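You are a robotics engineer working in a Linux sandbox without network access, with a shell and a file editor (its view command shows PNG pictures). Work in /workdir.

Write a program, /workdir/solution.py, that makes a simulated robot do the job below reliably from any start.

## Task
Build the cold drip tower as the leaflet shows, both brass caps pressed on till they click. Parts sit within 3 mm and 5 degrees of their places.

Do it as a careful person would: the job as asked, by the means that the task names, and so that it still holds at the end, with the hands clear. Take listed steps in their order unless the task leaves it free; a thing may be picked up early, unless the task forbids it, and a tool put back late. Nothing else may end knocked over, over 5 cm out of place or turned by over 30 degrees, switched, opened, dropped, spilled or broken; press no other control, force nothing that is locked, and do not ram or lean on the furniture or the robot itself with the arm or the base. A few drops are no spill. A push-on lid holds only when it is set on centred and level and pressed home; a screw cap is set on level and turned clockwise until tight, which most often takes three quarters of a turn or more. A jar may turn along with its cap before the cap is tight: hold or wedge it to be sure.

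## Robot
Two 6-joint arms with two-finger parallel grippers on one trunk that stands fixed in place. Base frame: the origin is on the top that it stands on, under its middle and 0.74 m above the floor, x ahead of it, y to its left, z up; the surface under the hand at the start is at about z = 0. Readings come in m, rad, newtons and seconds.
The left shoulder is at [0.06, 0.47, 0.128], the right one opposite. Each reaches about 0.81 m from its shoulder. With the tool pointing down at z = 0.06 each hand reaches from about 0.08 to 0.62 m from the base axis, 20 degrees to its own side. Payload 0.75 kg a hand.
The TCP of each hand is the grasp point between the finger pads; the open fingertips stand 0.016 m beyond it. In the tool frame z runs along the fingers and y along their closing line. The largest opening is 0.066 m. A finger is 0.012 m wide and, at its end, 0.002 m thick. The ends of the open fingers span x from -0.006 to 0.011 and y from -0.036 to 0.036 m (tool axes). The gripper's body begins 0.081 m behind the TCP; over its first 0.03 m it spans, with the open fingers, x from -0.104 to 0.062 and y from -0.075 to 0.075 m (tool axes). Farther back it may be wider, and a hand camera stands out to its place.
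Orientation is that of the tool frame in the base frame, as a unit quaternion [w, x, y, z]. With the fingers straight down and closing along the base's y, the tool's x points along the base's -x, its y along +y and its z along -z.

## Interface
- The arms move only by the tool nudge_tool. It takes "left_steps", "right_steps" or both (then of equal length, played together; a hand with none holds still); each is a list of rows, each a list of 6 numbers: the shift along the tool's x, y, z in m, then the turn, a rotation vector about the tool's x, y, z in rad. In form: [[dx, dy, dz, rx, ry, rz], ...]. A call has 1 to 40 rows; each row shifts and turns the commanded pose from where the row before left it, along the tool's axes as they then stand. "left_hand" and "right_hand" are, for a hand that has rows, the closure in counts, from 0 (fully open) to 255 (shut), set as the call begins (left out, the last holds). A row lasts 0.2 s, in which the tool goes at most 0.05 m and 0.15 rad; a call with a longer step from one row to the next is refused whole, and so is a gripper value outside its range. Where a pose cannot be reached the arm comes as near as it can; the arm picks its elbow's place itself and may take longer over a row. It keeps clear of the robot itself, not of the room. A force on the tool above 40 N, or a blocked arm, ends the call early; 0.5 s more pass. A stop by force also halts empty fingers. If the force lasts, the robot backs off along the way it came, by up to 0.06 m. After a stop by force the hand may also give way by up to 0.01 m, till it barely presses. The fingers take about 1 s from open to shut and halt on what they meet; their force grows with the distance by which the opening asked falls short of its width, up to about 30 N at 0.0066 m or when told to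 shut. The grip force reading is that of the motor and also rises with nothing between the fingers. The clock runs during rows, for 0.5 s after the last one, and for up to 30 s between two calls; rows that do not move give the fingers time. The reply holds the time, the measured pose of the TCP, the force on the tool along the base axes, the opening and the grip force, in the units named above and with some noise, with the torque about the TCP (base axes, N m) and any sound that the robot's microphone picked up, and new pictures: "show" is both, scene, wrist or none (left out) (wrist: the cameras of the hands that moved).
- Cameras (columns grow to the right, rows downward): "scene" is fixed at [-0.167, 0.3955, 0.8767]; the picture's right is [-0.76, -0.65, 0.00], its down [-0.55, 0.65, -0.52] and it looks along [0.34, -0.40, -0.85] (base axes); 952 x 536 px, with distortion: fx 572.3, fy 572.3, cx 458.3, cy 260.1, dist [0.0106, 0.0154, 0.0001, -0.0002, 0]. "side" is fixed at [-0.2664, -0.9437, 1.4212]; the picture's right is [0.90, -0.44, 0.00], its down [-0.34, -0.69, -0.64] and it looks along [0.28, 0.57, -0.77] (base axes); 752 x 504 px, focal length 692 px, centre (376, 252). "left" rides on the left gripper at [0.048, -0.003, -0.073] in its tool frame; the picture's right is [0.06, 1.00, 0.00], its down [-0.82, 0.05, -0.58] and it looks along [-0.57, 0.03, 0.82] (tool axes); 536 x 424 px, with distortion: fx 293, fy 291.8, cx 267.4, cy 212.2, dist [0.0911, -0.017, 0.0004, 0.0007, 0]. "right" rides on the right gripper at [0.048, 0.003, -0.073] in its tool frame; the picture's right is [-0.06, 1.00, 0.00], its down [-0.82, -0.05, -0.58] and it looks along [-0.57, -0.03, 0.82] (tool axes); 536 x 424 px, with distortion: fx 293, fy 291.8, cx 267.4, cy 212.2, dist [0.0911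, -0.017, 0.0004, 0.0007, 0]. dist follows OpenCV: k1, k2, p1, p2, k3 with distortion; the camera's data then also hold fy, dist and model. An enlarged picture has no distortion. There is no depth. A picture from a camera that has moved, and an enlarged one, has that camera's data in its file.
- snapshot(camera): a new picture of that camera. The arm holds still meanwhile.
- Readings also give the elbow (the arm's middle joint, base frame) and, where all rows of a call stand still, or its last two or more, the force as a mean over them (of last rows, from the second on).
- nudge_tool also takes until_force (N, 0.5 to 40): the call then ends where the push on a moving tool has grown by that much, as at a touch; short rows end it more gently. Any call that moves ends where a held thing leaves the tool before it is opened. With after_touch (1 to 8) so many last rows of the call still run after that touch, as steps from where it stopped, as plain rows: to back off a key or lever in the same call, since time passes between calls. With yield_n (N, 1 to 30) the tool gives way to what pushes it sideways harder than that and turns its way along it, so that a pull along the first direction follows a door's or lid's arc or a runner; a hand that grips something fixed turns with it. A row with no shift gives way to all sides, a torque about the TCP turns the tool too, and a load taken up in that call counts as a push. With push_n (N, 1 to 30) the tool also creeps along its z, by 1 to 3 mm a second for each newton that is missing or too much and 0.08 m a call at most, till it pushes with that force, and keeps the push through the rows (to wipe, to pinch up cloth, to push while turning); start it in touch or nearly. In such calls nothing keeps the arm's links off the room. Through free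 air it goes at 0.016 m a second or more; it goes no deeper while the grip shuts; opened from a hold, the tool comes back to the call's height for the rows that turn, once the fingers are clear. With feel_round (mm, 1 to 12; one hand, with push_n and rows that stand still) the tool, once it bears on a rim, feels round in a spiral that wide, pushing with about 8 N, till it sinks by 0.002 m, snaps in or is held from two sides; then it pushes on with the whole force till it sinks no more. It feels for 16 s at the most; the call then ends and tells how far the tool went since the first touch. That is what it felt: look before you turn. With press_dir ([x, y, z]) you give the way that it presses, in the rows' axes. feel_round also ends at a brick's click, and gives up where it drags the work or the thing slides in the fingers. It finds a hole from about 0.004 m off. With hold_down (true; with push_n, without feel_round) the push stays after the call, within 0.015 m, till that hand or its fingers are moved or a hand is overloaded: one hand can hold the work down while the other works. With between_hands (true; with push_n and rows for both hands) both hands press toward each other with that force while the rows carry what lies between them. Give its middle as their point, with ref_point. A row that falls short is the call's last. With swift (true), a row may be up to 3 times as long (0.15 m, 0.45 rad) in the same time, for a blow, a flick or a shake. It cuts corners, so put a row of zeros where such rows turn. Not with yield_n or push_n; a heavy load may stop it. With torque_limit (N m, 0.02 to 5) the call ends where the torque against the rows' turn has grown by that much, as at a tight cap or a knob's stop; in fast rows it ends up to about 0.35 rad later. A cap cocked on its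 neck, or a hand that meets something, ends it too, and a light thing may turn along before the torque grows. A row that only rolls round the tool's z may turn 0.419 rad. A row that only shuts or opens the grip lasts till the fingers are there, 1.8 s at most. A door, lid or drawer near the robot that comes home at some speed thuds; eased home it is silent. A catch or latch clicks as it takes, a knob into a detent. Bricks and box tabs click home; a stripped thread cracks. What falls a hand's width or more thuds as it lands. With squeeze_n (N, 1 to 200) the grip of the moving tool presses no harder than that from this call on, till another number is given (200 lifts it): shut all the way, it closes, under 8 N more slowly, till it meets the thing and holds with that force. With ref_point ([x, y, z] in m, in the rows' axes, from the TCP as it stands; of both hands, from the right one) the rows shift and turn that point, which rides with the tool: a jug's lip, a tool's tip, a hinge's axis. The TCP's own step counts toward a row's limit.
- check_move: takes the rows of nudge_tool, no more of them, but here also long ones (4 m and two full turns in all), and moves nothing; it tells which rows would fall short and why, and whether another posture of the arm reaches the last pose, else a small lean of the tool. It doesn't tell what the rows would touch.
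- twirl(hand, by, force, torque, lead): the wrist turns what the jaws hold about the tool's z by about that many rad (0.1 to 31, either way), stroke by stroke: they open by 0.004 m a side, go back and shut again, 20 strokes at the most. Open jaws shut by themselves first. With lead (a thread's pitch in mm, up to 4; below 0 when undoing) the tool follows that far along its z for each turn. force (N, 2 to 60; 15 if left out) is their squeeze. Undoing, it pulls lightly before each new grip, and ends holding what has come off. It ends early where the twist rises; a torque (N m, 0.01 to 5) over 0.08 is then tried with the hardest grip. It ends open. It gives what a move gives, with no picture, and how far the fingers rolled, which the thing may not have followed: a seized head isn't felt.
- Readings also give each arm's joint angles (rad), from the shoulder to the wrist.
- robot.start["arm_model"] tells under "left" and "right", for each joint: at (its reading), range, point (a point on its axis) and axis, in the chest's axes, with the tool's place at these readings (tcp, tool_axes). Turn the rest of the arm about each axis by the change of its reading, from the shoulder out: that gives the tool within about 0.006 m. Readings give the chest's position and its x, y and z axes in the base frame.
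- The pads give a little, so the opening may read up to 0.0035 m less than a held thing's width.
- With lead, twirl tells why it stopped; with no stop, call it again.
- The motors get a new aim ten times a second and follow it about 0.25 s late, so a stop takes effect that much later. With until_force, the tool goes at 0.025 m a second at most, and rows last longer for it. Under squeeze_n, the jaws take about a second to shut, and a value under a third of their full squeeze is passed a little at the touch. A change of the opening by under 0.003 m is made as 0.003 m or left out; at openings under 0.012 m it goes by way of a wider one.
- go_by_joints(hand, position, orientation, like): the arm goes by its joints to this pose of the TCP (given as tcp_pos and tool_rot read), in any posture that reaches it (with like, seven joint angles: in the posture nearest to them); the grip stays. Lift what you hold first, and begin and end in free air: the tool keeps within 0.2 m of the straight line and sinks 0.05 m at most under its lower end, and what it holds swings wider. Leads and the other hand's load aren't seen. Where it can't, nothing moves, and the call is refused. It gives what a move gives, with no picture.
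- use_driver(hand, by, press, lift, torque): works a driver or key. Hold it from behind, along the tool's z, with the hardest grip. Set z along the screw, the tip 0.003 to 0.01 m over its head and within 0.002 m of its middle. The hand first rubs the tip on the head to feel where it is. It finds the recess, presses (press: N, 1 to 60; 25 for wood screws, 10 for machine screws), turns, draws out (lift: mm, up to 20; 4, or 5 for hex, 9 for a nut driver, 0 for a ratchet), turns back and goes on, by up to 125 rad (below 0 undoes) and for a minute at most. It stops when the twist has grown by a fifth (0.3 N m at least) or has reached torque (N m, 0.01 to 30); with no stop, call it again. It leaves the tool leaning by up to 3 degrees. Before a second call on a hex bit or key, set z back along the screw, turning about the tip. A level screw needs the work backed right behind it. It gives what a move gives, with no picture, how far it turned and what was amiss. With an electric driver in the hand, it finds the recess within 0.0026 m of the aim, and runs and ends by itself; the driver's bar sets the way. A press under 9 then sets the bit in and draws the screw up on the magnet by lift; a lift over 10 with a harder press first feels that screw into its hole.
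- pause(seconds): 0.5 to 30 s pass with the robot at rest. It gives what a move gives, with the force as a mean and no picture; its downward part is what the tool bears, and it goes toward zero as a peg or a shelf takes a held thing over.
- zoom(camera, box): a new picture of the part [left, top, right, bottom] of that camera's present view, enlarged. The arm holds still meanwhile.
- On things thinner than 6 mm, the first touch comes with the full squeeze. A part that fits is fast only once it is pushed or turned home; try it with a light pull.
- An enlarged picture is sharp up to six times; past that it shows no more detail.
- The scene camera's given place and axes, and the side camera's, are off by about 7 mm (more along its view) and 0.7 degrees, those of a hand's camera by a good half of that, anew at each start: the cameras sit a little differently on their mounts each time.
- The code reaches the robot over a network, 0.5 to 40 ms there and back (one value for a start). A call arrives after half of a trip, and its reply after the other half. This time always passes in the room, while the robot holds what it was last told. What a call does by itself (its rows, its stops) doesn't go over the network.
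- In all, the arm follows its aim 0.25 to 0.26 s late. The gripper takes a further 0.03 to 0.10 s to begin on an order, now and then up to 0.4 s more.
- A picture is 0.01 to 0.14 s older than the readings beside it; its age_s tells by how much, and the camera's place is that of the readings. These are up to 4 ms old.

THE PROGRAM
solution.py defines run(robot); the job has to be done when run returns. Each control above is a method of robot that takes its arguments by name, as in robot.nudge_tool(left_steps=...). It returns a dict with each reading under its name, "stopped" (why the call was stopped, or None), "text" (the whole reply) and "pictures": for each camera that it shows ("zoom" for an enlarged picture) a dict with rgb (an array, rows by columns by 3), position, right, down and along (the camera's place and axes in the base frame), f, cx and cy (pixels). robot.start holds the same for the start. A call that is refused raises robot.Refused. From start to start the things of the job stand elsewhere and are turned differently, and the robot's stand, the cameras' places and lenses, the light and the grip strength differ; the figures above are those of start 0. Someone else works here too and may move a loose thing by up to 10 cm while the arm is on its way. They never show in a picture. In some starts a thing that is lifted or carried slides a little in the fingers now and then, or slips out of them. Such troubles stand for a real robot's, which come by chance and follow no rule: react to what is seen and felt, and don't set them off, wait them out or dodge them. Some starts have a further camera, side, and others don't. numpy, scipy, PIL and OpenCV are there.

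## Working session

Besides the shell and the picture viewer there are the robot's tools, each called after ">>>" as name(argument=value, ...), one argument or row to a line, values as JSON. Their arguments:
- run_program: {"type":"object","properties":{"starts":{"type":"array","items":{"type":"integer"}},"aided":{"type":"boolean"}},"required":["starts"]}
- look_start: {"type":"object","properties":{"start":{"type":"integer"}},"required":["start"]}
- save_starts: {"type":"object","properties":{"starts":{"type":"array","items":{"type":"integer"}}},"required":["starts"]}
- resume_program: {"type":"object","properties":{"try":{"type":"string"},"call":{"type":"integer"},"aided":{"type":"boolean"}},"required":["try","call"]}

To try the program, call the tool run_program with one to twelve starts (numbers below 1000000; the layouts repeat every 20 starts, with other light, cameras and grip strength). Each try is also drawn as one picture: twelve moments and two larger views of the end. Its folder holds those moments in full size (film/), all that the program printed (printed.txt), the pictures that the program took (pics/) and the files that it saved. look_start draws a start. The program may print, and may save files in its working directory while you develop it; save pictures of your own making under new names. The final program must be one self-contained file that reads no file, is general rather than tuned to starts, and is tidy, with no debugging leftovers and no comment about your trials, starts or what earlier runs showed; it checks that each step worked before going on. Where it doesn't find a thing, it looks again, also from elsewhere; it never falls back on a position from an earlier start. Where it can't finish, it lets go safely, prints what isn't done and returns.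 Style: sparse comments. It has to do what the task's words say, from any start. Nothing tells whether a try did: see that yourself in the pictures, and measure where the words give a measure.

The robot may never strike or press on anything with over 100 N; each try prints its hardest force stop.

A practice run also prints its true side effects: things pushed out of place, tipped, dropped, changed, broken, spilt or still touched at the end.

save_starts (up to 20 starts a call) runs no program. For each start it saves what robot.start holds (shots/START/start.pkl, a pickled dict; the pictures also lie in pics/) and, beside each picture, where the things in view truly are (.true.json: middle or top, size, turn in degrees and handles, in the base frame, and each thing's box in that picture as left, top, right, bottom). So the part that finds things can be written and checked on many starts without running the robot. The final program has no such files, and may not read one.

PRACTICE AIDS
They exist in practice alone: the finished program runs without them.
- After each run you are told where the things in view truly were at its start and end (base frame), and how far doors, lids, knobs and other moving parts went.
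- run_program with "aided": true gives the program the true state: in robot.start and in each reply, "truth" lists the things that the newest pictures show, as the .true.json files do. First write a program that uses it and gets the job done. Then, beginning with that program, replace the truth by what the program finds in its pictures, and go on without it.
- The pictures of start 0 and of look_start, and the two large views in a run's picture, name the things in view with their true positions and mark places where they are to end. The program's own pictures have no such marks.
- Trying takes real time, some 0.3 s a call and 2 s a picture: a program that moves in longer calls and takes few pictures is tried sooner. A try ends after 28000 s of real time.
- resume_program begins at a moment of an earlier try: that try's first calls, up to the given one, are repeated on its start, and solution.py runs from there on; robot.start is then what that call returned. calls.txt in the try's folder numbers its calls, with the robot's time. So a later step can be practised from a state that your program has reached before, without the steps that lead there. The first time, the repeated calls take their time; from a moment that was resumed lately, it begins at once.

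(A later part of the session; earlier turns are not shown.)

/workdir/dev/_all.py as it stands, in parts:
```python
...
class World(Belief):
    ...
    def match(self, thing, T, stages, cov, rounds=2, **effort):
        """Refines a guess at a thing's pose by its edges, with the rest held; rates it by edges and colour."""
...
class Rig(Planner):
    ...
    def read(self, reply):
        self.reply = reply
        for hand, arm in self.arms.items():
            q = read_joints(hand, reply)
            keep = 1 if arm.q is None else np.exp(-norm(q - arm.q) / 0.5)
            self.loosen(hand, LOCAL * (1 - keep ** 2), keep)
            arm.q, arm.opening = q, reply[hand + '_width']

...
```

View /workdir/v/a.png

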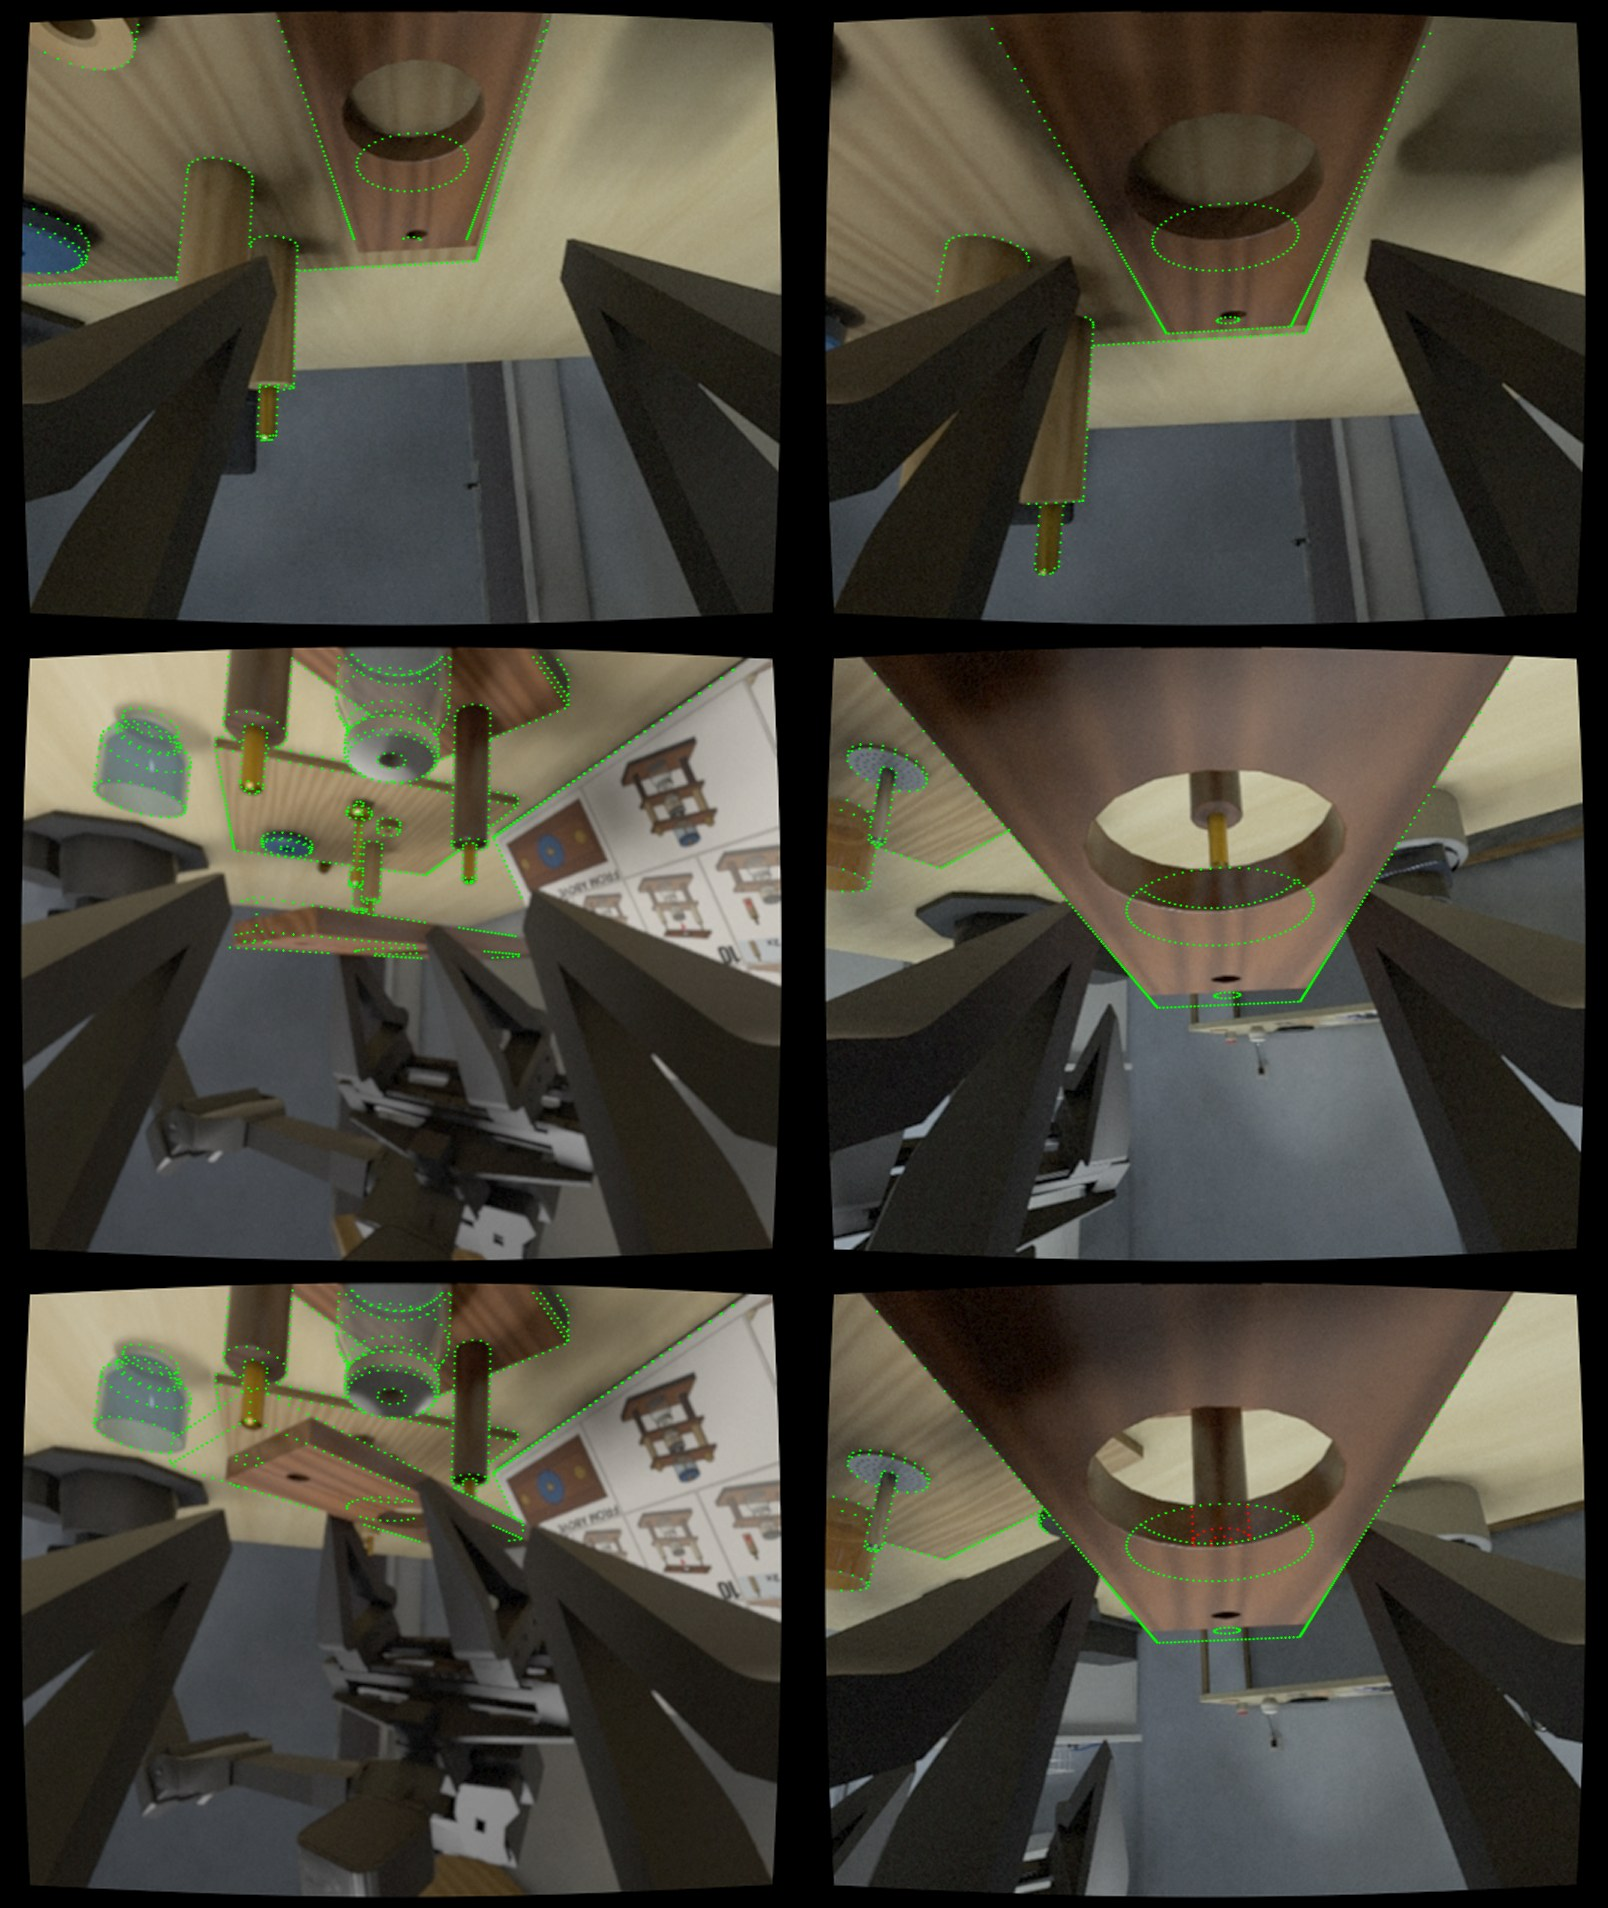

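```bash
cd /workdir/runs; grep -n -B7 -A7 'left the tool' 014_start41/log.txt | cut -c1-230; echo; grep -c . 014_*/log.txt; grep -h -E 'TROUBLE|!!' 014_*/log.txt 013_*/log.txt 012*/log.txt| cut -c1-150 | sed 's/!! [0-9]*/!!/' | sort | uniq -c
```

```text
185-  look 64 c324 t500  inhand [11.9 0.0 8.2] ax [-57.3 0.2 1.9] l:cap0.47
186-  look 65 c326 t508  inhand [12.0 0.1 8.1] ax [-57.3 0.1 1.9] l:cap0.48
187-  look 66 c331 t515  l:cap0.48
188- take left cap at [396.8 259.7 21.7] lean 88 tilt 0.90
189-  look 67 c333 t518  l:cap0.60
190-  look 68 c335 t521  l:cap0.53
191-  gripped width 18.7 force 32.7 inhand [12.8 -0.0 16.1] ax [-44.8 0.0 -35.8]
192:   !! 342 nudge_tool stopped in row 12 (left hand): the held thing left the tool; the commanded pose is now the measured one ['heard: thud', 'stopped in row 12 (left hand): the held thing left the tool; the commanded pose is n
193:  TROUBLE the move was cut short: stopped in row 12 (left hand): the held thing left the tool; the commanded pose is now the measured one
194- RESCAN ['cap']
195-  look 69 c348 t545  
196-  look 70 c350 t550  
197-  look 71 c352 t553  
198-  look 72 c354 t556  l:board0.02 l:cap0.69
199-  look 73 c356 t558  l:board0.01 l:cap0.40
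200-  look 74 c358 t562  l:board0.08 l:cap0.60
--
221-  look 84 c394 t623  l:cap0.40 r:board0.21 r:cap0.75
222- INSPECT cap [0.1 0.1 0.8] 0.4 True
223-FILL 13 glass call 394 cpu 129
224- take right glass at [268.6 -223.2 9.6] lean 0 tilt 0.50
225-  look 85 c396 t627  r:glass0.39 r:carafe0.19
226-  look 86 c398 t630  r:glass0.35 r:carafe0.14
227-  gripped width 57.1 force 33.1 inhand [24.9 -0.0 50.1] ax [-26.9 0.0 -50.6]
228:   !! 403 nudge_tool stopped in row 6 (right hand): the held thing left the tool; the commanded pose is now the measured one ['stopped in row 6 (right hand): the held thing left the tool; the commanded pose is now the measured
229:  TROUBLE the move was cut short: stopped in row 6 (right hand): the held thing left the tool; the commanded pose is now the measured one
230- RESCAN ['glass']
231-  look 87 c409 t651  
232-  look 88 c411 t656  
233-  look 89 c413 t659  
234-  look 90 c415 t662  
235-  look 91 c417 t665  
236-  look 92 c419 t668  

014_start40/log.txt:278
014_start41/log.txt:293
014_start42/log.txt:243
014_start46/log.txt:277
014_start52/log.txt:247
014_start53/log.txt:248
014_start57/log.txt:102
014_start58/log.txt:255
     18    !! nudge_tool None ['heard: snap']
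      1    !! nudge_tool stopped in row 1 (left hand): the force on the tool passed its limit at 41 N (the readings are from after the stop); the commande
      1    !! nudge_tool stopped in row 12 (left hand): the held thing left the tool; the commanded pose is now the measured one ['heard: thud', 'stopped 
      1    !! nudge_tool stopped in row 2 (left hand): the force on the tool passed its limit at 40 N (the readings are from after the stop); the commande
      1    !! nudge_tool stopped in row 2 (left hand): the force on the tool passed its limit at 43 N (the readings are from after the stop); the commande
      1    !! nudge_tool stopped in row 2 (right hand): the force on the tool passed its limit at 40 N (the readings are from after the stop); the command
      1    !! nudge_tool stopped in row 6 (right hand): the held thing left the tool; the commanded pose is now the measured one ['stopped in row 6 (right
      1   TROUBLE the cap is not where it was
      1   TROUBLE the chamber is not where it was
      1   TROUBLE the dark post does not go in
      1   TROUBLE the deck does not go in
      1   TROUBLE the deck is not where it was
      1   TROUBLE the move was cut short: stopped in row 1 (left hand): the force on the tool passed its limit at 41 N (the readings are from after the stop);
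      1   TROUBLE the move was cut short: stopped in row 12 (left hand): the held thing left the tool; the commanded pose is now the measured one
      1   TROUBLE the move was cut short: stopped in row 2 (left hand): the force on the tool passed its limit at 40 N (the readings are from after the stop);
      1   TROUBLE the move was cut short: stopped in row 2 (left hand): the force on the tool passed its limit at 43 N (the readings are from after the stop);
      1   TROUBLE the move was cut short: stopped in row 2 (right hand): the force on the tool passed its limit at 40 N (the readings are from after the stop)
      1   TROUBLE the move was cut short: stopped in row 6 (right hand): the held thing left the tool; the commanded pose is now the measured one
```

```bash
cd /workdir/runs; python3 - <<'E'
import glob,re,collections,numpy as np
S=collections.defaultdict(list)
for f in glob.glob('01[234]_*/log.txt'):
    L=open(f).read().split('\n')
    for i,l in enumerate(L):
        m=re.match(r' take (\w+) (.*) at',l)
        if m:
            k=m[2].replace(' ','')[:6]
            for j in (1,2):
                if L[i+j].startswith('  look'):
                    v=[float(x) for x in re.findall(r'[lr]:'+k+r'([\d.]+)',L[i+j])]
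                    if v: S[k,j].append(max(v))
for k in sorted(S): print(k,np.sort(S[k]).round(2).tolist())
E
```

```text
('blackl', 1) [0.68, 0.74, 0.75, 0.77, 0.77, 0.78, 0.78, 0.78, 0.78, 0.81, 0.83]
('blackl', 2) [0.65, 0.7, 0.72, 0.72, 0.72, 0.73, 0.73, 0.75, 0.75, 0.76, 0.79]
('blueli', 1) [0.7, 0.71, 0.72, 0.73, 0.76, 0.78, 0.84]
('blueli', 2) [0.68, 0.69, 0.77, 0.78, 0.78, 0.78, 0.84]
('cap', 1) [0.52, 0.54, 0.55, 0.6, 0.61, 0.61, 0.62, 0.62, 0.65, 0.66, 0.69, 0.7, 0.71, 0.71, 0.72, 0.72, 0.73, 0.73, 0.73, 0.74, 0.75]
('cap', 2) [0.12, 0.39, 0.43, 0.48, 0.48, 0.52, 0.53, 0.54, 0.56, 0.56, 0.58, 0.59, 0.59, 0.6, 0.61, 0.65, 0.65, 0.65, 0.66, 0.67, 0.67]
('carafe', 1) [0.23, 0.27, 0.27, 0.3, 0.32, 0.34, 0.34, 0.34, 0.34, 0.35, 0.35, 0.37, 0.38, 0.38]
('carafe', 2) [0.24, 0.3, 0.3, 0.3, 0.31, 0.32, 0.33, 0.34, 0.35, 0.35, 0.35, 0.35, 0.36, 0.37]
('chambe', 1) [0.64, 0.65, 0.67, 0.67, 0.67, 0.67, 0.68, 0.69, 0.71, 0.73, 0.78, 0.84]
('chambe', 2) [0.07, 0.62, 0.63, 0.63, 0.64, 0.65, 0.67, 0.7, 0.72, 0.74, 0.77, 0.8]
('darkpo', 1) [0.54, 0.55, 0.57, 0.58, 0.59, 0.6, 0.6, 0.61, 0.63, 0.64, 0.64, 0.64, 0.64, 0.65, 0.66, 0.66, 0.68, 0.68, 0.69, 0.69, 0.69, 0.72, 0.74, 0.75, 0.77, 0.79, 0.81, 0.82, 0.83]
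('darkpo', 2) [0.51, 0.53, 0.56, 0.57, 0.57, 0.57, 0.59, 0.63, 0.64, 0.64, 0.64, 0.67, 0.67, 0.68, 0.69, 0.7, 0.73, 0.74, 0.74, 0.75, 0.76, 0.79, 0.79, 0.8, 0.82, 0.82, 0.83, 0.83, 0.84]
('deck', 1) [0.44, 0.47, 0.47, 0.5, 0.52, 0.56, 0.57, 0.58, 0.58, 0.58, 0.59, 0.61, 0.63, 0.63, 0.64, 0.65, 0.65, 0.66, 0.67, 0.68, 0.69, 0.69, 0.71, 0.74, 0.77, 0.78]
('deck', 2) [0.38, 0.45, 0.46, 0.48, 0.48, 0.5, 0.55, 0.55, 0.56, 0.57, 0.58, 0.59, 0.62, 0.62, 0.62, 0.62, 0.62, 0.62, 0.63, 0.64, 0.64, 0.67, 0.68, 0.72, 0.73, 0.74]
('glass', 1) [0.31, 0.33, 0.34, 0.35, 0.39, 0.39, 0.39, 0.4]
('glass', 2) [0.23, 0.28, 0.29, 0.31, 0.33, 0.34, 0.35, 0.37]
('needle', 1) [0.61, 0.64, 0.66, 0.68, 0.71, 0.74, 0.74]
('needle', 2) [0.64, 0.68, 0.68, 0.69, 0.71, 0.72, 0.77]
('palepo', 1) [0.59, 0.6, 0.6, 0.61, 0.61, 0.64, 0.64, 0.64, 0.64, 0.64, 0.64, 0.65, 0.66, 0.66, 0.66, 0.67, 0.67, 0.69, 0.69, 0.71, 0.72, 0.72]
('palepo', 2) [0.59, 0.6, 0.64, 0.64, 0.65, 0.66, 0.66, 0.66, 0.67, 0.67, 0.67, 0.68, 0.69, 0.69, 0.7, 0.7, 0.71, 0.72, 0.73, 0.74, 0.74, 0.77]
('plunge', 1) [0.52, 0.55, 0.58, 0.64, 0.66, 0.67, 0.67, 0.71, 0.72, 0.72, 0.76]
('plunge', 2) [0.59, 0.59, 0.61, 0.65, 0.65, 0.66, 0.68, 0.69, 0.7, 0.77, 0.8]
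('whitel', 1) [0.62, 0.7, 0.7, 0.73, 0.74, 0.75, 0.76, 0.76, 0.78, 0.79, 0.81, 0.82, 0.82, 0.83]
('whitel', 2) [0.62, 0.72, 0.72, 0.72, 0.74, 0.74, 0.76, 0.77, 0.78, 0.79, 0.79, 0.8, 0.81, 0.82]
```

```bash
cd /workdir/runs; sed -n '165,222p;237,293p' 014_start41/log.txt | cut -c1-200; sed -n '338,346p;400,406p' 014_start41/calls.txt | cut -c1-200
```

```text
  look 57 c292 t444  r:cap0.73
  look 58 c294 t447  r:cap0.61
  gripped width 18.4 force 32.9 inhand [11.4 0.0 19.6] ax [-27.7 -0.0 -50.1]
  look 59 c302 t460  inhand [11.6 -0.0 19.0] ax [-29.5 -0.3 -49.1] off [0.5 -1.8 51.8] [2.2 0.8] l:cap0.76 r:cap0.52
   steer [27.0]  -> [-0.5 0.5 24.3] [0.6 0.3] F [3.7 6.8 2.0]
   steer [18.0]  -> [-1.0 0.2 16.1] [0.1 0.0] F [3.5 6.1 1.7]
  look 60 c306 t464  inhand [11.8 -0.0 19.1] ax [-30.0 -0.4 -48.8] off [-1.2 0.1 16.2] [0.7 0.2] l:cap0.61 r:cap0.52
   steer [10.2]  -> [0.0 -0.4 10.2] [-0.1 0.1] F [3.5 6.1 1.0]
   steer [4.2]  -> [-0.0 -0.2 3.3] [-0.1 0.1] F [0.1 0.4 1.7]
   press 6 err [-0.0 -3.5 -0.1 0.2 1.1 0.6] off [0.3 0.0 1.4] [0.1 0.2] F [-1.9, -4.0, 9.8] lever [-0.0 558.9 402.1 17.0 101.6 -0.0]
   press 11 err [-0.6 -3.8 0.2 -0.2 0.7 0.4] off [0.2 0.4 1.3] [0.1 0.2] F [-0.4, -2.6, 14.3] lever [-0.0 558.9 402.1 17.0 101.6 -0.0]
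   !! 311 nudge_tool None ['heard: snap']
   press 16 err [-1.3 -6.1 -0.0 -0.8 2.5 -0.0] off [0.2 1.1 0.1] [0.1 0.2] F [1.3, 2.1, 20.4] lever [-0.0 558.9 402.1 17.0 101.6 -0.0]
  look 61 c316 t475  l:cap0.54 r:cap0.70
 INSPECT cap [-0.1 0.1 0.5] 0.4 True
FILL 12 cap call 316 cpu 95
 take left cap at [399.6 106.0 9.9] lean 90 tilt 1.60
  look 62 c318 t491  l:glass0.16 l:cap0.61
  look 63 c320 t494  l:cap0.48
  gripped width 18.4 force 32.7 inhand [11.5 -0.0 9.2] ax [-57.3 0.0 1.2]
  look 64 c324 t500  inhand [11.9 0.0 8.2] ax [-57.3 0.2 1.9] l:cap0.47
  look 65 c326 t508  inhand [12.0 0.1 8.1] ax [-57.3 0.1 1.9] l:cap0.48
  look 66 c331 t515  l:cap0.48
 take left cap at [396.8 259.7 21.7] lean 88 tilt 0.90
  look 67 c333 t518  l:cap0.60
  look 68 c335 t521  l:cap0.53
  gripped width 18.7 force 32.7 inhand [12.8 -0.0 16.1] ax [-44.8 0.0 -35.8]
   !! 342 nudge_tool stopped in row 12 (left hand): the held thing left the tool; the commanded pose is now the measured one ['heard: thud', 'stopped in row 12 (left hand): the held thing left the too
  TROUBLE the move was cut short: stopped in row 12 (left hand): the held thing left the tool; the commanded pose is now the measured one
 RESCAN ['cap']
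  look 69 c348 t545  
  look 70 c350 t550  
  look 71 c352 t553  
  look 72 c354 t556  l:board0.02 l:cap0.69
  look 73 c356 t558  l:board0.01 l:cap0.40
  look 74 c358 t562  l:board0.08 l:cap0.60
  look 75 c360 t565  l:board0.06 l:cap0.67
  look 76 c362 t569  l:cap0.45
  look 77 c364 t572  l:board0.20 l:cap0.63
  look 78 c366 t574  
  look 79 c368 t576  
 rescanned; missing [] [('blue lid', '[285.5 -393.7 9.1]', 1), ('glass', '[268.7 -223.1 9.6]', 0), ('needle', '[353.6 -416.5 0.7]', 0), ('cap', '[432.0 141.6 19.9]', 93)]
 take left cap at [432.0 141.6 19.9] lean 93 tilt 1.20
  look 80 c370 t590  l:board0.00 l:cap0.54
  look 81 c372 t592  l:board0.03 l:cap0.48
  gripped width 19.0 force 33.3 inhand [13.7 0.0 12.9] ax [-53.3 -0.0 -21.0]
  look 82 c380 t609  inhand [13.7 0.2 12.9] ax [-52.5 0.1 -23.0] off [-1.4 -0.2 50.3] [1.5 1.3] l:cap0.54 r:board0.19 r:cap0.58
   steer [27.0]  -> [-0.7 0.1 26.9] [0.0 0.0] F [0.5 -1.9 2.0]
   steer [18.0]  -> [0.7 0.3 18.6] [-0.1 0.1] F [0.4 -0.4 1.4]
  look 83 c384 t612  inhand [13.5 0.3 13.5] ax [-52.4 -0.2 -23.2] off [0.7 -0.1 18.3] [-0.0 0.5] l:cap0.52 r:board0.18 r:cap0.48
   steer [12.3]  -> [0.9 0.2 12.4] [-0.4 0.2] F [1.1 -0.6 1.4]
   steer [6.4]  -> [0.8 -0.5 6.2] [-0.4 0.2] F [0.5 -0.9 1.4]
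   steer [1.5]  -> [0.4 -0.4 1.2] [-0.4 0.2] F [0.5 0.2 3.0]
   press 6 err [-0.1 -0.7 -0.2 -2.1 0.6 -5.3] off [0.3 -0.5 1.0] [-0.2 -0.0] F [-1.4, 2.8, 9.5] lever [-0.0 508.8 395.8 -116.3 -12.5 -0.0]
   !! 389 nudge_tool None ['heard: snap']
   press 11 err [-0.2 -2.7 0.3 -2.1 0.3 -5.2] off [0.2 -0.6 0.2] [-0.2 -0.1] F [-1.1, 3.3, 13.7] lever [-0.0 508.8 395.8 -116.3 -12.5 -0.0]
  look 84 c394 t623  l:cap0.40 r:board0.21 r:cap0.75
 INSPECT cap [0.1 0.1 0.8] 0.4 True
  look 93 c421 t672  
  look 94 c423 t676  r:plunge0.16 r:carafe0.23
  look 95 c425 t678  
  look 96 c427 t681  
  look 97 c429 t683  r:carafe0.24
 rescanned; missing [] [('blue lid', '[285.4 -393.9 9.8]', 1), ('needle', '[353.7 -416.1 0.4]', 0), ('glass', '[268.5 -226.7 9.7]', 2)]
 take right glass at [268.5 -226.7 9.7] lean 2 tilt 0.50
  look 98 c431 t691  r:carafe0.20 r:glass0.35
  look 99 c433 t694  r:carafe0.14 r:glass0.29
  gripped width 56.4 force 33.1 inhand [28.0 0.0 50.7] ax [-27.4 -0.0 -50.3]
  look 100 c440 t706  inhand [27.6 0.5 51.4] ax [-26.9 -0.5 -50.6] off [0.5 1.4 49.3] [0.1 -0.6] l:glass0.27 r:cap0.19 r:glass0.29
   steer [26.0]  -> [0.1 0.2 23.9] [0.3 -0.1] F [1.8 5.2 2.0]
   steer [17.0]  -> [-0.4 -0.3 16.2] [0.3 -0.1] F [3.0 5.0 1.4]
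  look 101 c444 t710  inhand [27.5 0.6 51.3] ax [-26.7 -0.6 -50.7] off [-0.5 -0.0 16.4] [0.1 -0.4] l:glass0.28 r:board0.23 r:blackl0.11 r:glass0.32
   steer [10.4]  -> [-0.9 0.2 9.6] [0.1 -0.1] F [0.7 0.6 2.0]
   steer [3.6]  -> [-0.8 0.4 3.4] [0.1 -0.1] F [-0.4 0.3 1.2]
   steer [-1.5]  -> [0.8 1.6 0.4] [-0.3 -0.5] F [1.0 2.1 10.9]
  look 102 c451 t717  l:glass0.25 r:plunge0.01 r:glass0.40
 INSPECT glass [0.9 1.3 -0.1] 1.2 True
FILL 14 needle call 451 cpu 147
 take right needle at [353.6 -416.0 0.3] lean 0 tilt 0.50
  look 103 c453 t723  r:needle0.66
  look 104 c455 t726  r:needle0.68
  gripped width 11.6 force 33.0 inhand [40.1 0.0 76.1] ax [-27.4 -0.0 -50.3]
  look 105 c464 t739  inhand [39.7 0.6 76.3] ax [-27.3 -0.5 -50.4] off [1.8 -0.5 90.7] [0.2 -0.5] l:needle0.35 l:glass0.25 r:needle0.56
   steer [66.0]  -> [-0.7 -1.3 65.0] [0.3 0.0] F [2.5 6.7 3.5]
   steer [57.0]  -> [-0.9 -1.2 58.3] [0.3 0.0] F [1.7 6.7 4.2]
  look 106 c468 t743  inhand [39.6 0.5 76.2] ax [-27.1 -0.4 -50.5] off [-0.8 -1.0 58.6] [0.0 -0.2] l:needle0.51 r:needle0.61
   steer [52.6]  -> [-0.1 0.4 51.6] [0.1 -0.2] F [2.5 7.1 3.8]
   steer [45.6]  -> [0.2 1.1 45.4] [0.0 -0.3] F [3.7 5.9 3.3]
   steer [35.4]  -> [0.0 0.8 34.2] [0.2 -0.2] F [2.6 6.9 3.1]
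   steer [24.2]  -> [-0.1 0.8 23.0] [0.2 -0.2] F [2.5 5.9 2.9]
   steer [13.0]  -> [-0.7 0.1 12.8] [0.1 -0.1] F [0.1 3.9 0.1]
  look 107 c475 t750  inhand [39.7 0.4 75.8] ax [-27.1 -0.2 -50.5] off [-1.0 0.0 13.6] [-0.0 -0.0] l:needle0.46 l:glass0.24 r:needle0.61
   steer [7.6]  -> [0.6 -2.1 7.1] [0.0 0.1] F [2.0 6.9 2.6]
   steer [1.1]  -> [-0.7 0.2 1.7] [0.1 0.0] F [2.9 5.3 2.7]
   steer [-1.5]  -> [-0.9 0.4 -1.3] [0.1 0.1] F [2.7 5.6 2.1]
  look 108 c482 t758  l:needle0.48 l:glass0.25 r:needle0.67
 INSPECT needle [0.5 -0.0 -11.5] 0.4 True
FILL 15 blue lid call 482 cpu 154
 take right blue lid at [285.4 -393.8 9.7] lean 1 tilt 0.50
  look 109 c484 t764  r:blueli0.76 r:glass0.24
  look 110 c486 t767  r:blueli0.77
  gripped width 56.4 force 32.9 inhand [10.4 0.0 22.0] ax [-27.4 -0.0 -50.3]
  look 111 c493 t780  inhand [10.8 0.1 21.9] ax [-27.3 -0.1 -50.4] off [-0.2 -2.4 74.8] [0.3 -0.3] l:ring0.18 l:blueli0.63 r:blueli0.78
   steer [50.0]  -> [-1.4 -0.6 48.2] [0.2 0.1] F [2.2 5.7 3.0]
   steer [41.0]  -> [-0.7 -0.1 39.8] [0.2 0.1] F [2.0 6.3 2.4]
  look 112 c497 t784  inhand [10.8 0.1 22.0] ax [-27.3 -0.2 -50.4] off [-0.3 0.2 40.0] [0.2 0.1] l:ring0.20 l:blueli0.63 r:blueli0.76
   steer [34.0]  -> [0.3 0.6 34.1] [0.1 0.1] F [1.1 4.9 2.1]
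   steer [28.1]  -> [1.6 -1.1 28.3] [0.1 0.1] F [2.0 6.0 1.9]
   steer [18.3]  -> [0.3 -0.5 17.2] [0.2 0.1] F [2.6 5.0 2.3]
   steer [9.5]  -> [0.2 -0.2 9.7] [0.1 0.1] F [2.2 4.5 2.1]
  look 113 c503 t790  inhand [10.8 0.1 22.0] ax [-27.3 -0.1 -50.4] off [0.4 -0.1 9.3] [0.1 0.0] l:ring0.19 l:blueli0.62 r:board0.23 r:blueli0.75 r:blackl0.03
   steer [3.3]  -> [0.9 0.1 3.9] [0.1 0.0] F [1.9 4.5 2.3]
   steer [-1.5]  -> [-0.1 -0.4 0.5] [-0.1 -0.1] F [2.2 4.7 2.0]
  look 114 c509 t797  l:ring0.15 l:blueli0.67 r:blueli0.79
 INSPECT blue lid [-0.2 -0.2 0.1] 0.2 True
338 524.6 s nudge_tool
339 526.5 s nudge_tool
340 528.3 s nudge_tool
341 532.4 s nudge_tool
342 536.2 s nudge_tool
343 536.9 s go_by_joints
344 538.5 s nudge_tool
345 539.8 s nudge_tool
346 541.5 s nudge_tool
400 633.1 s nudge_tool
401 634.0 s nudge_tool
402 635.7 s nudge_tool
403 637.7 s nudge_tool
404 638.5 s go_by_joints
405 640.0 s nudge_tool
406 641.3 s nudge_tool
```

```bash
cd /workdir/runs/014_start41; python3 -c "
import cv2,numpy as np
ims=[cv2.imread(f'l{k:03d}.jpg') for k in (66,72,74,80)]
im=np.vstack([np.hstack(ims[:2]),np.hstack(ims[2:])])
cv2.imwrite('/workdir/v/a.png',im)"
```

```text
(no output)
```

View /workdir/v/a.png

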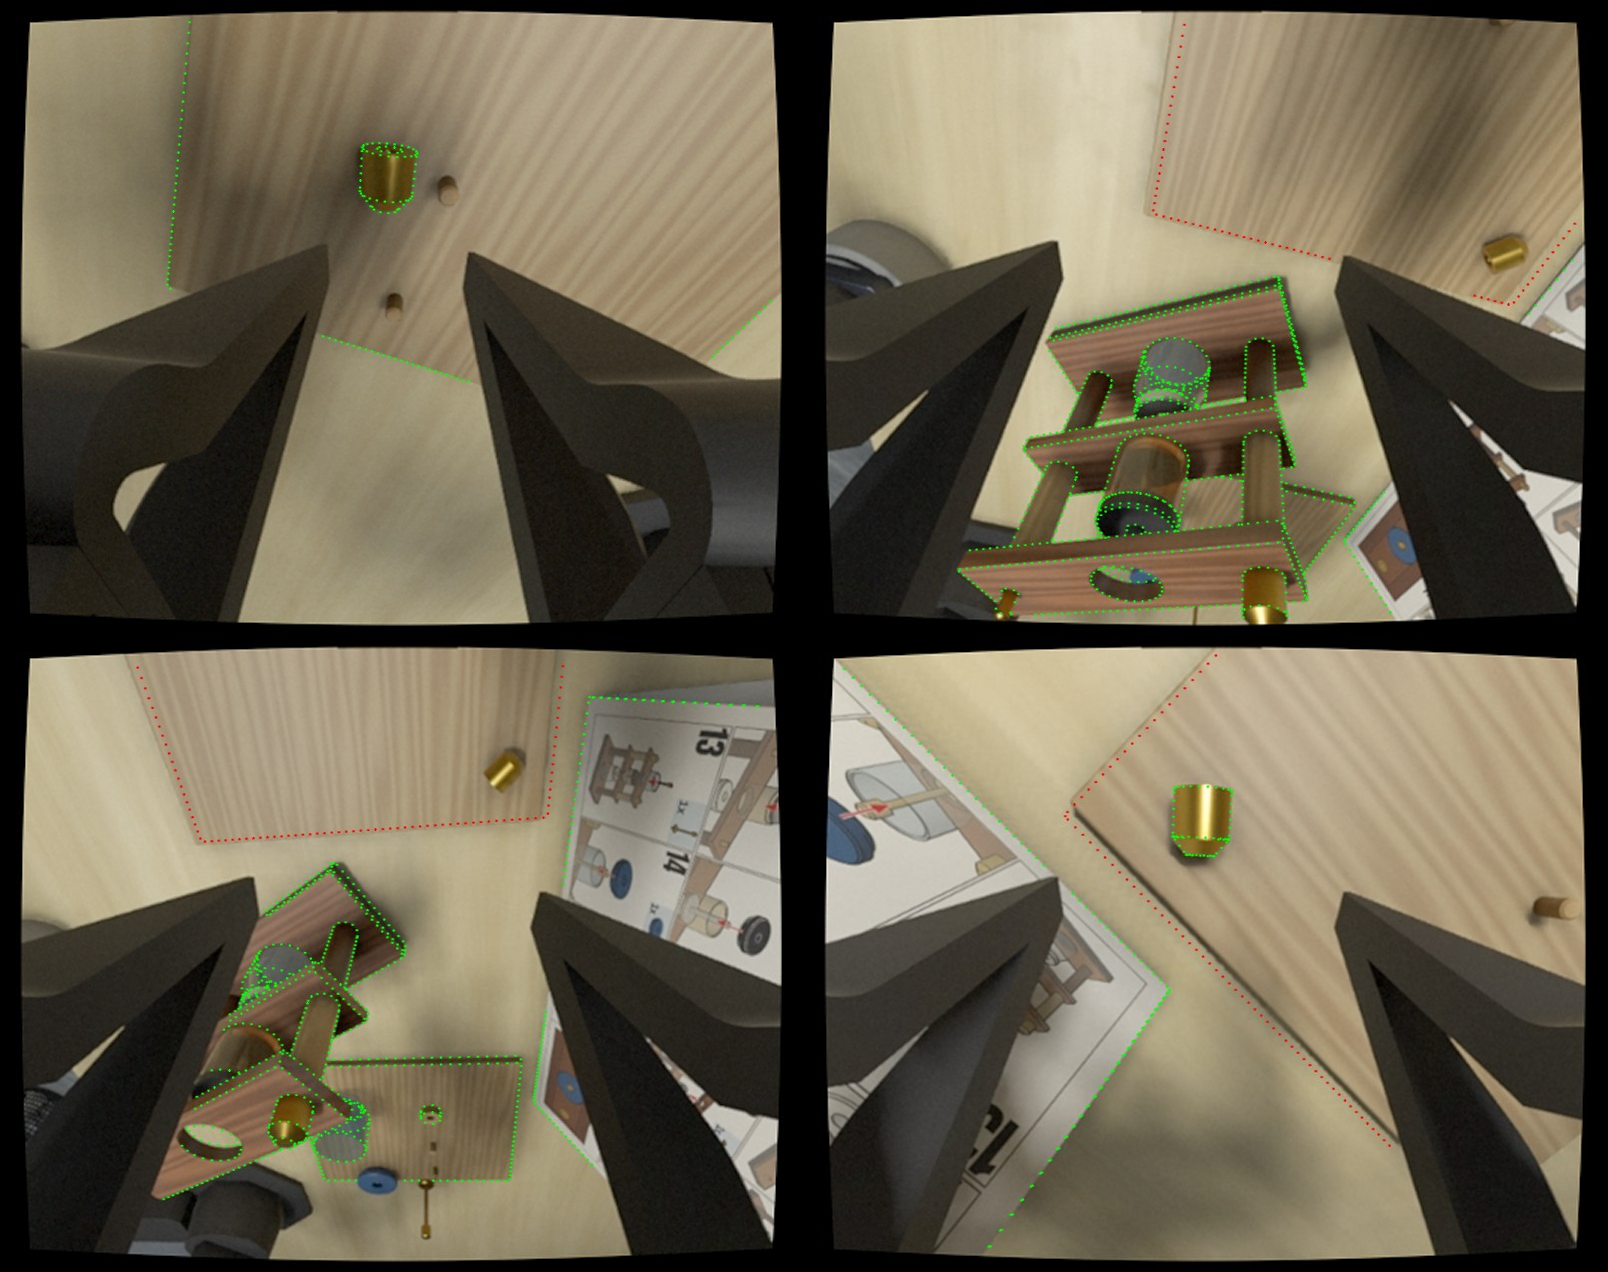

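```bash
cd /workdir/runs; grep -h INSPECT 014_*/log.txt | sort -k2,3 -s | awk '{$1="";print}' | tr '\n' ';' | sed 's/ True//g' | fold -w 4000; echo; sed -n '/FILL 2/,/FILL 4/p' 014_start46/log.txt | cut -c1-190
```

```text
 black lid [0.3 0.3 0.1] 0.4; black lid [-0.4 -0.1 -0.1] 0.1; black lid [-0.2 -0.2 0.1] 0.3; black lid [0.1 0.1 -0.1] 0.1; black lid [0.2 0.3 0.0] 0.3; black lid [-0.3 -0.0 0.1] 0.3; black lid [-0.1 -0.0 -0.2] 0.1; blue lid [0.0 0.0 -0.1] 0.0; blue lid [-0.2 -0.2 0.1] 0.2; blue lid [-0.1 -0.0 -0.1] 0.5; blue lid [-0.2 0.2 -0.0] 0.3; blue lid [0.1 -0.3 -0.0] 0.1; blue lid [-0.1 0.1 -0.1] 0.2; blue lid [0.1 -0.3 -0.2] 0.2; cap [-0.0 -0.1 0.8] 0.8; cap [-0.0 0.3 0.2] 0.5; cap [-0.0 0.1 0.4] 1.0; cap [-0.1 0.1 0.5] 0.4; cap [-0.2 -0.7 0.5] 1.7; cap [-0.2 -0.2 0.5] 1.0; cap [-0.5 -0.0 0.4] 0.7; cap [0.1 0.1 0.8] 0.4; cap [0.1 -0.0 0.6] 1.5; cap [0.1 -0.4 0.6] 0.8; cap [0.2 0.1 0.7] 0.3; cap [0.3 0.5 0.5] 0.1; cap [0.3 -0.2 0.3] 0.1; cap [0.6 -0.1 0.4] 0.9; carafe [-0.1 -0.3 0.7] 0.2; carafe [-1.2 -0.2 -0.2] 0.3; carafe [0.2 0.4 -0.1] 0.5; carafe [0.3 -0.2 -0.1] 0.4; carafe [0.3 -0.9 0.3] 0.1; carafe [0.4 -0.4 -0.2] 0.6; carafe [0.5 -0.1 0.3] 0.2; carafe [0.7 -0.6 0.0] 0.3; chamber [-0.0 -0.2 0.1] 0.2; chamber [-0.4 -0.6 -0.1] 0.2; chamber [-0.6 -0.3 0.0] 0.3; chamber [-0.7 -0.3 -0.1] 0.5; chamber [-0.8 0.8 -0.0] 0.0; chamber [0.3 -0.3 -0.2] 0.1; chamber [0.8 0.5 0.3] 0.2; dark post [-0.2 0.1 -0.1] 0.2; dark post [-0.4 0.6 -0.2] 0.3; dark post [-0.2 -0.2 0.1] 0.1; dark post [0.2 -0.7 0.2] 0.0; dark post [-0.1 -0.5 0.3] 0.2; dark post [-0.2 -0.4 0.8] 0.3; dark post [-0.3 0.6 0.2] 0.1; dark post [-0.0 0.5 -0.2] 0.2; dark post [-0.3 0.4 0.2] 0.1; dark post [-0.3 -0.1 0.1] 0.3; dark post [0.3 -0.6 0.5] 0.2; dark post [0.5 0.0 -0.1] 0.3; dark post [-0.6 0.3 -0.1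] 0.4; dark post [0.2 0.0 0.4] 0.2; dark post [-0.4 -0.2 0.1] 0.2; dark post [-0.4 -0.2 0.3] 0.0; deck [-0.0 0.1 0.2] 0.1; deck [-0.0 -0.0 0.0] 0.1; deck [-0.1 -0.2 0.1] 0.1; deck [-0.1 0.7 -0.1] 0.4; deck [-0.2 -0.4 0.5] 0.2; deck [-0.2 -0.1 -0.1] 0.2; deck [-0.3 -0.0 -0.2] 0.3; deck [-0.9 0.3 0.1] 0.2; deck [0.0 -0.1 -0.0] 0.1; deck [0.1 0.3 0.0] 0.2; deck [0.3 -0.6 0.1] 0.2; deck [0.6 -0.2 0.3] 0.3; deck [0.8 -0.1 -0.1] 0.1; deck [1.2 -0.8 0.2] 0.1; glass [-0.4 0.8 -0.3] 0.8; glass [-0.9 -2.4 -0.2] 1.6; glass [-1.0 -1.4 -0.2] 0.7; glass [0.3 1.0 0.1] 0.3; glass [0.3 -0.7 -0.2] 0.6; glass [0.4 -1.2 -0.8] 1.1; glass [0.9 1.3 -0.1] 1.2; needle [-0.2 0.9 -10.3] 1.4; needle [-0.5 0.4 1.9] 1.1; needle [-0.6 0.2 -11.7] 0.2; needle [0.2 0.5 -5.9] 4.1; needle [0.3 0.2 -11.6] 0.2; needle [0.5 -0.0 -11.5] 0.4; needle [0.5 0.8 0.4] 0.5 False; pale post [-0.2 -0.5 0.1] 0.2; pale post [0.4 0.8 -0.1] 0.1; pale post [0.2 0.1 0.3] 0.2; pale post [0.4 0.2 0.5] 0.1; pale post [-0.1 1.0 0.6] 0.2; pale post [0.3 -0.2 0.3] 0.1; pale post [-0.2 -0.2 -0.1] 0.1; pale post [0.1 0.5 -0.1] 0.2; pale post [0.2 -0.2 -0.0] 0.2; pale post [0.6 0.2 -0.2] 0.4; pale post [0.5 -0.1 -0.2] 0.3; pale post [-0.2 0.3 0.1] 0.1; pale post [0.5 -0.1 -0.2] 0.1; pale post [-0.2 -0.2 0.3] 0.1; plunger [-0.1 0.7 0.2] 0.4; plunger [-0.2 1.1 0.2] 1.0; plunger [-0.4 -0.4 0.7] 0.1; plunger [-1.0 -0.9 0.8] 0.8; plunger [0.1 -0.9 0.8] 1.7; plunger [0.6 -0.0 0.8] 1.0; plunger [0.7 -2.1 0.7] 2.0; white lid [-0.1 -0.9 0.2] 0.2; white lid [0.1 -0.9 0.2] 0.3; white lid [-0.4 0.7 0.1] 0.5; white lid [0.2 1.5 -0.2] 0.2; white lid [0.2 0.3 0.1] 0.6; white lid [-0.1 -0.0 0.3] 0.4; white lid [0.4 -0.1 0.4] 0.5; white lid [-0.0 -0.8 0.1] 0.6;
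FILL 2 dark post call 80 cpu 41
 take left dark post at [361.0 177.8 9.9] lean 0 tilt 0.50
  look 11 c82 t144  l:darkpo0.65 l:darkpo0.66
  look 12 c84 t146  l:darkpo0.72 l:darkpo0.75
  gripped width 20.7 force 24.4 inhand [40.8 0.0 73.5] ax [-27.4 -0.0 -50.3]
  look 13 c91 t157  inhand [40.9 0.7 73.8] ax [-28.9 -0.4 -49.5] off [-0.2 1.2 53.1] [0.0 -1.8] l:darkpo0.41 r:darkpo0.61 r:darkpo0.33
   steer [27.0]  -> [-0.5 0.8 26.7] [0.0 -0.3] F [4.0 -6.7 0.2]
   steer [18.0]  -> [-0.4 0.3 16.4] [0.2 -0.3] F [0.6 -1.7 2.4]
  look 14 c95 t162  inhand [40.7 0.8 73.7] ax [-29.0 -0.4 -49.4] off [-0.6 0.2 16.8] [0.2 -0.4] l:darkpo0.40 r:darkpo0.71 r:darkpo0.31
   steer [10.8]  -> [-0.0 -1.5 16.9] [-0.0 0.4] F [2.7 -6.1 1.3]
   stir [13.4] [0.8] -> [0.9 -0.5 16.5] [-0.4 0.3] F [-2.8 5.7 -0.8]
   stir [13.0] [1.2] -> [0.8 -1.7 16.9] [-0.4 0.6] F [4.2 -5.5 2.8]
  look 15 c100 t169  inhand [42.4 0.1 71.5] ax [-30.5 0.1 -48.5] off [-0.3 0.7 17.6] [0.4 -1.1] l:darkpo0.42 r:darkpo0.72 r:darkpo0.38
   stir [14.1] [1.6] -> [0.3 -0.9 17.1] [-0.2 0.4] F [-2.9 6.4 0.2]
   stir [13.6] [2.0] -> [-0.1 -1.3 17.1] [-0.0 0.3] F [-1.4 4.5 1.5]
   stir [13.6] [2.4] -> [0.6 -0.6 17.1] [-0.1 0.1] F [-2.3 4.9 0.6]
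   stir [13.6] [2.8] -> [1.5 -3.2 17.0] [-0.3 0.4] F [-3.1 6.1 -0.1]
  TROUBLE the dark post does not go in
  look 16 c107 t184  inhand [47.4 -0.3 73.6] ax [-32.8 0.4 -47.0] off [2.7 -1.1 83.8] [0.3 -2.0] l:darkpo0.40
  look 17 c109 t188  inhand [47.3 -0.4 73.6] ax [-32.9 0.5 -46.9] l:darkpo0.69 l:darkpo0.38
  look 18 c114 t195  l:darkpo0.77 l:darkpo0.66
 take left dark post at [365.5 178.2 10.6] lean 2 tilt 0.50
  look 19 c118 t201  l:darkpo0.63 l:darkpo0.68
  look 20 c120 t204  l:darkpo0.74 l:darkpo0.74
  gripped width 20.5 force 23.4 inhand [41.5 0.0 72.9] ax [-27.4 -0.0 -50.3]
  look 21 c127 t216  inhand [41.7 0.1 71.9] ax [-27.5 -0.1 -50.3] off [1.9 0.7 53.7] [-0.2 0.1] l:darkpo0.57 r:darkpo0.66 r:darkpo0.62
   steer [27.0]  -> [0.7 -1.3 26.6] [-0.0 0.1] F [0.3 -0.5 1.5]
   steer [18.0]  -> [0.3 0.4 18.3] [0.1 -0.2] F [3.4 -5.6 -0.5]
  look 22 c131 t220  inhand [41.6 0.2 71.9] ax [-27.5 -0.1 -50.3] off [0.1 0.4 18.1] [0.0 -0.2] l:darkpo0.61 r:darkpo0.73 r:darkpo0.53
   steer [12.1]  -> [-0.1 0.1 14.6] [0.0 0.0] F [3.4 -6.3 0.7]
   steer [8.6]  -> [-0.6 1.0 4.0] [-0.0 -0.0] F [1.0 -1.9 1.3]
   steer [-1.5]  -> [-0.6 0.8 -0.0] [0.2 0.2] F [-2.6 3.3 3.4]
  look 23 c138 t227  l:darkpo0.69 r:darkpo0.71 r:darkpo0.58
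 INSPECT dark post [-0.3 0.6 0.2] 0.1 True
FILL 3 dark post call 138 cpu 54
 take left dark post at [362.2 237.8 9.8] lean 0 tilt 0.50
  look 24 c140 t232  l:darkpo0.69 l:darkpo0.60
  look 25 c142 t235  l:darkpo0.69
  gripped width 20.7 force 24.1 inhand [33.9 -0.0 61.5] ax [-27.5 0.0 -50.3]
  look 26 c149 t250  inhand [33.5 -0.0 61.4] ax [-26.9 0.1 -50.6] off [0.3 -3.7 53.7] [0.7 0.6] l:darkpo0.66 r:darkpo0.67 r:darkpo0.82
   steer [27.0]  -> [0.9 -3.1 29.2] [0.1 0.3] F [3.5 -8.4 0.5]
   steer [18.0]  -> [0.5 -2.4 19.5] [-0.2 0.5] F [4.6 -8.5 0.8]
  look 27 c153 t254  inhand [33.5 -0.0 61.5] ax [-26.9 0.0 -50.6] off [0.3 -2.3 19.4] [-0.3 0.4] l:darkpo0.64 l:glass0.23 r:darkpo0.70 r:darkpo0.89
   steer [13.4]  -> [2.7 -1.2 13.7] [-0.4 0.3] F [2.0 -9.8 0.7]
   steer [7.7]  -> [1.1 -3.2 12.8] [0.0 0.8] F [2.7 -4.8 11.3]
   stir [9.3] [0.8] -> [0.2 0.7 12.1] [-0.1 -0.2] F [-3.3 5.6 -1.4]
   stir [8.6] [1.2] -> [0.5 1.1 7.6] [-0.1 -0.0] F [2.8 -9.0 -1.0]
   steer [-1.5]  -> [0.1 1.0 -0.4] [-0.1 0.1] F [-2.9 6.4 0.8]
  look 28 c162 t266  l:darkpo0.76 r:darkpo0.72 r:darkpo0.76
 INSPECT dark post [-0.0 0.5 -0.2] 0.2 True
FILL 4 deck call 162 cpu 58
```

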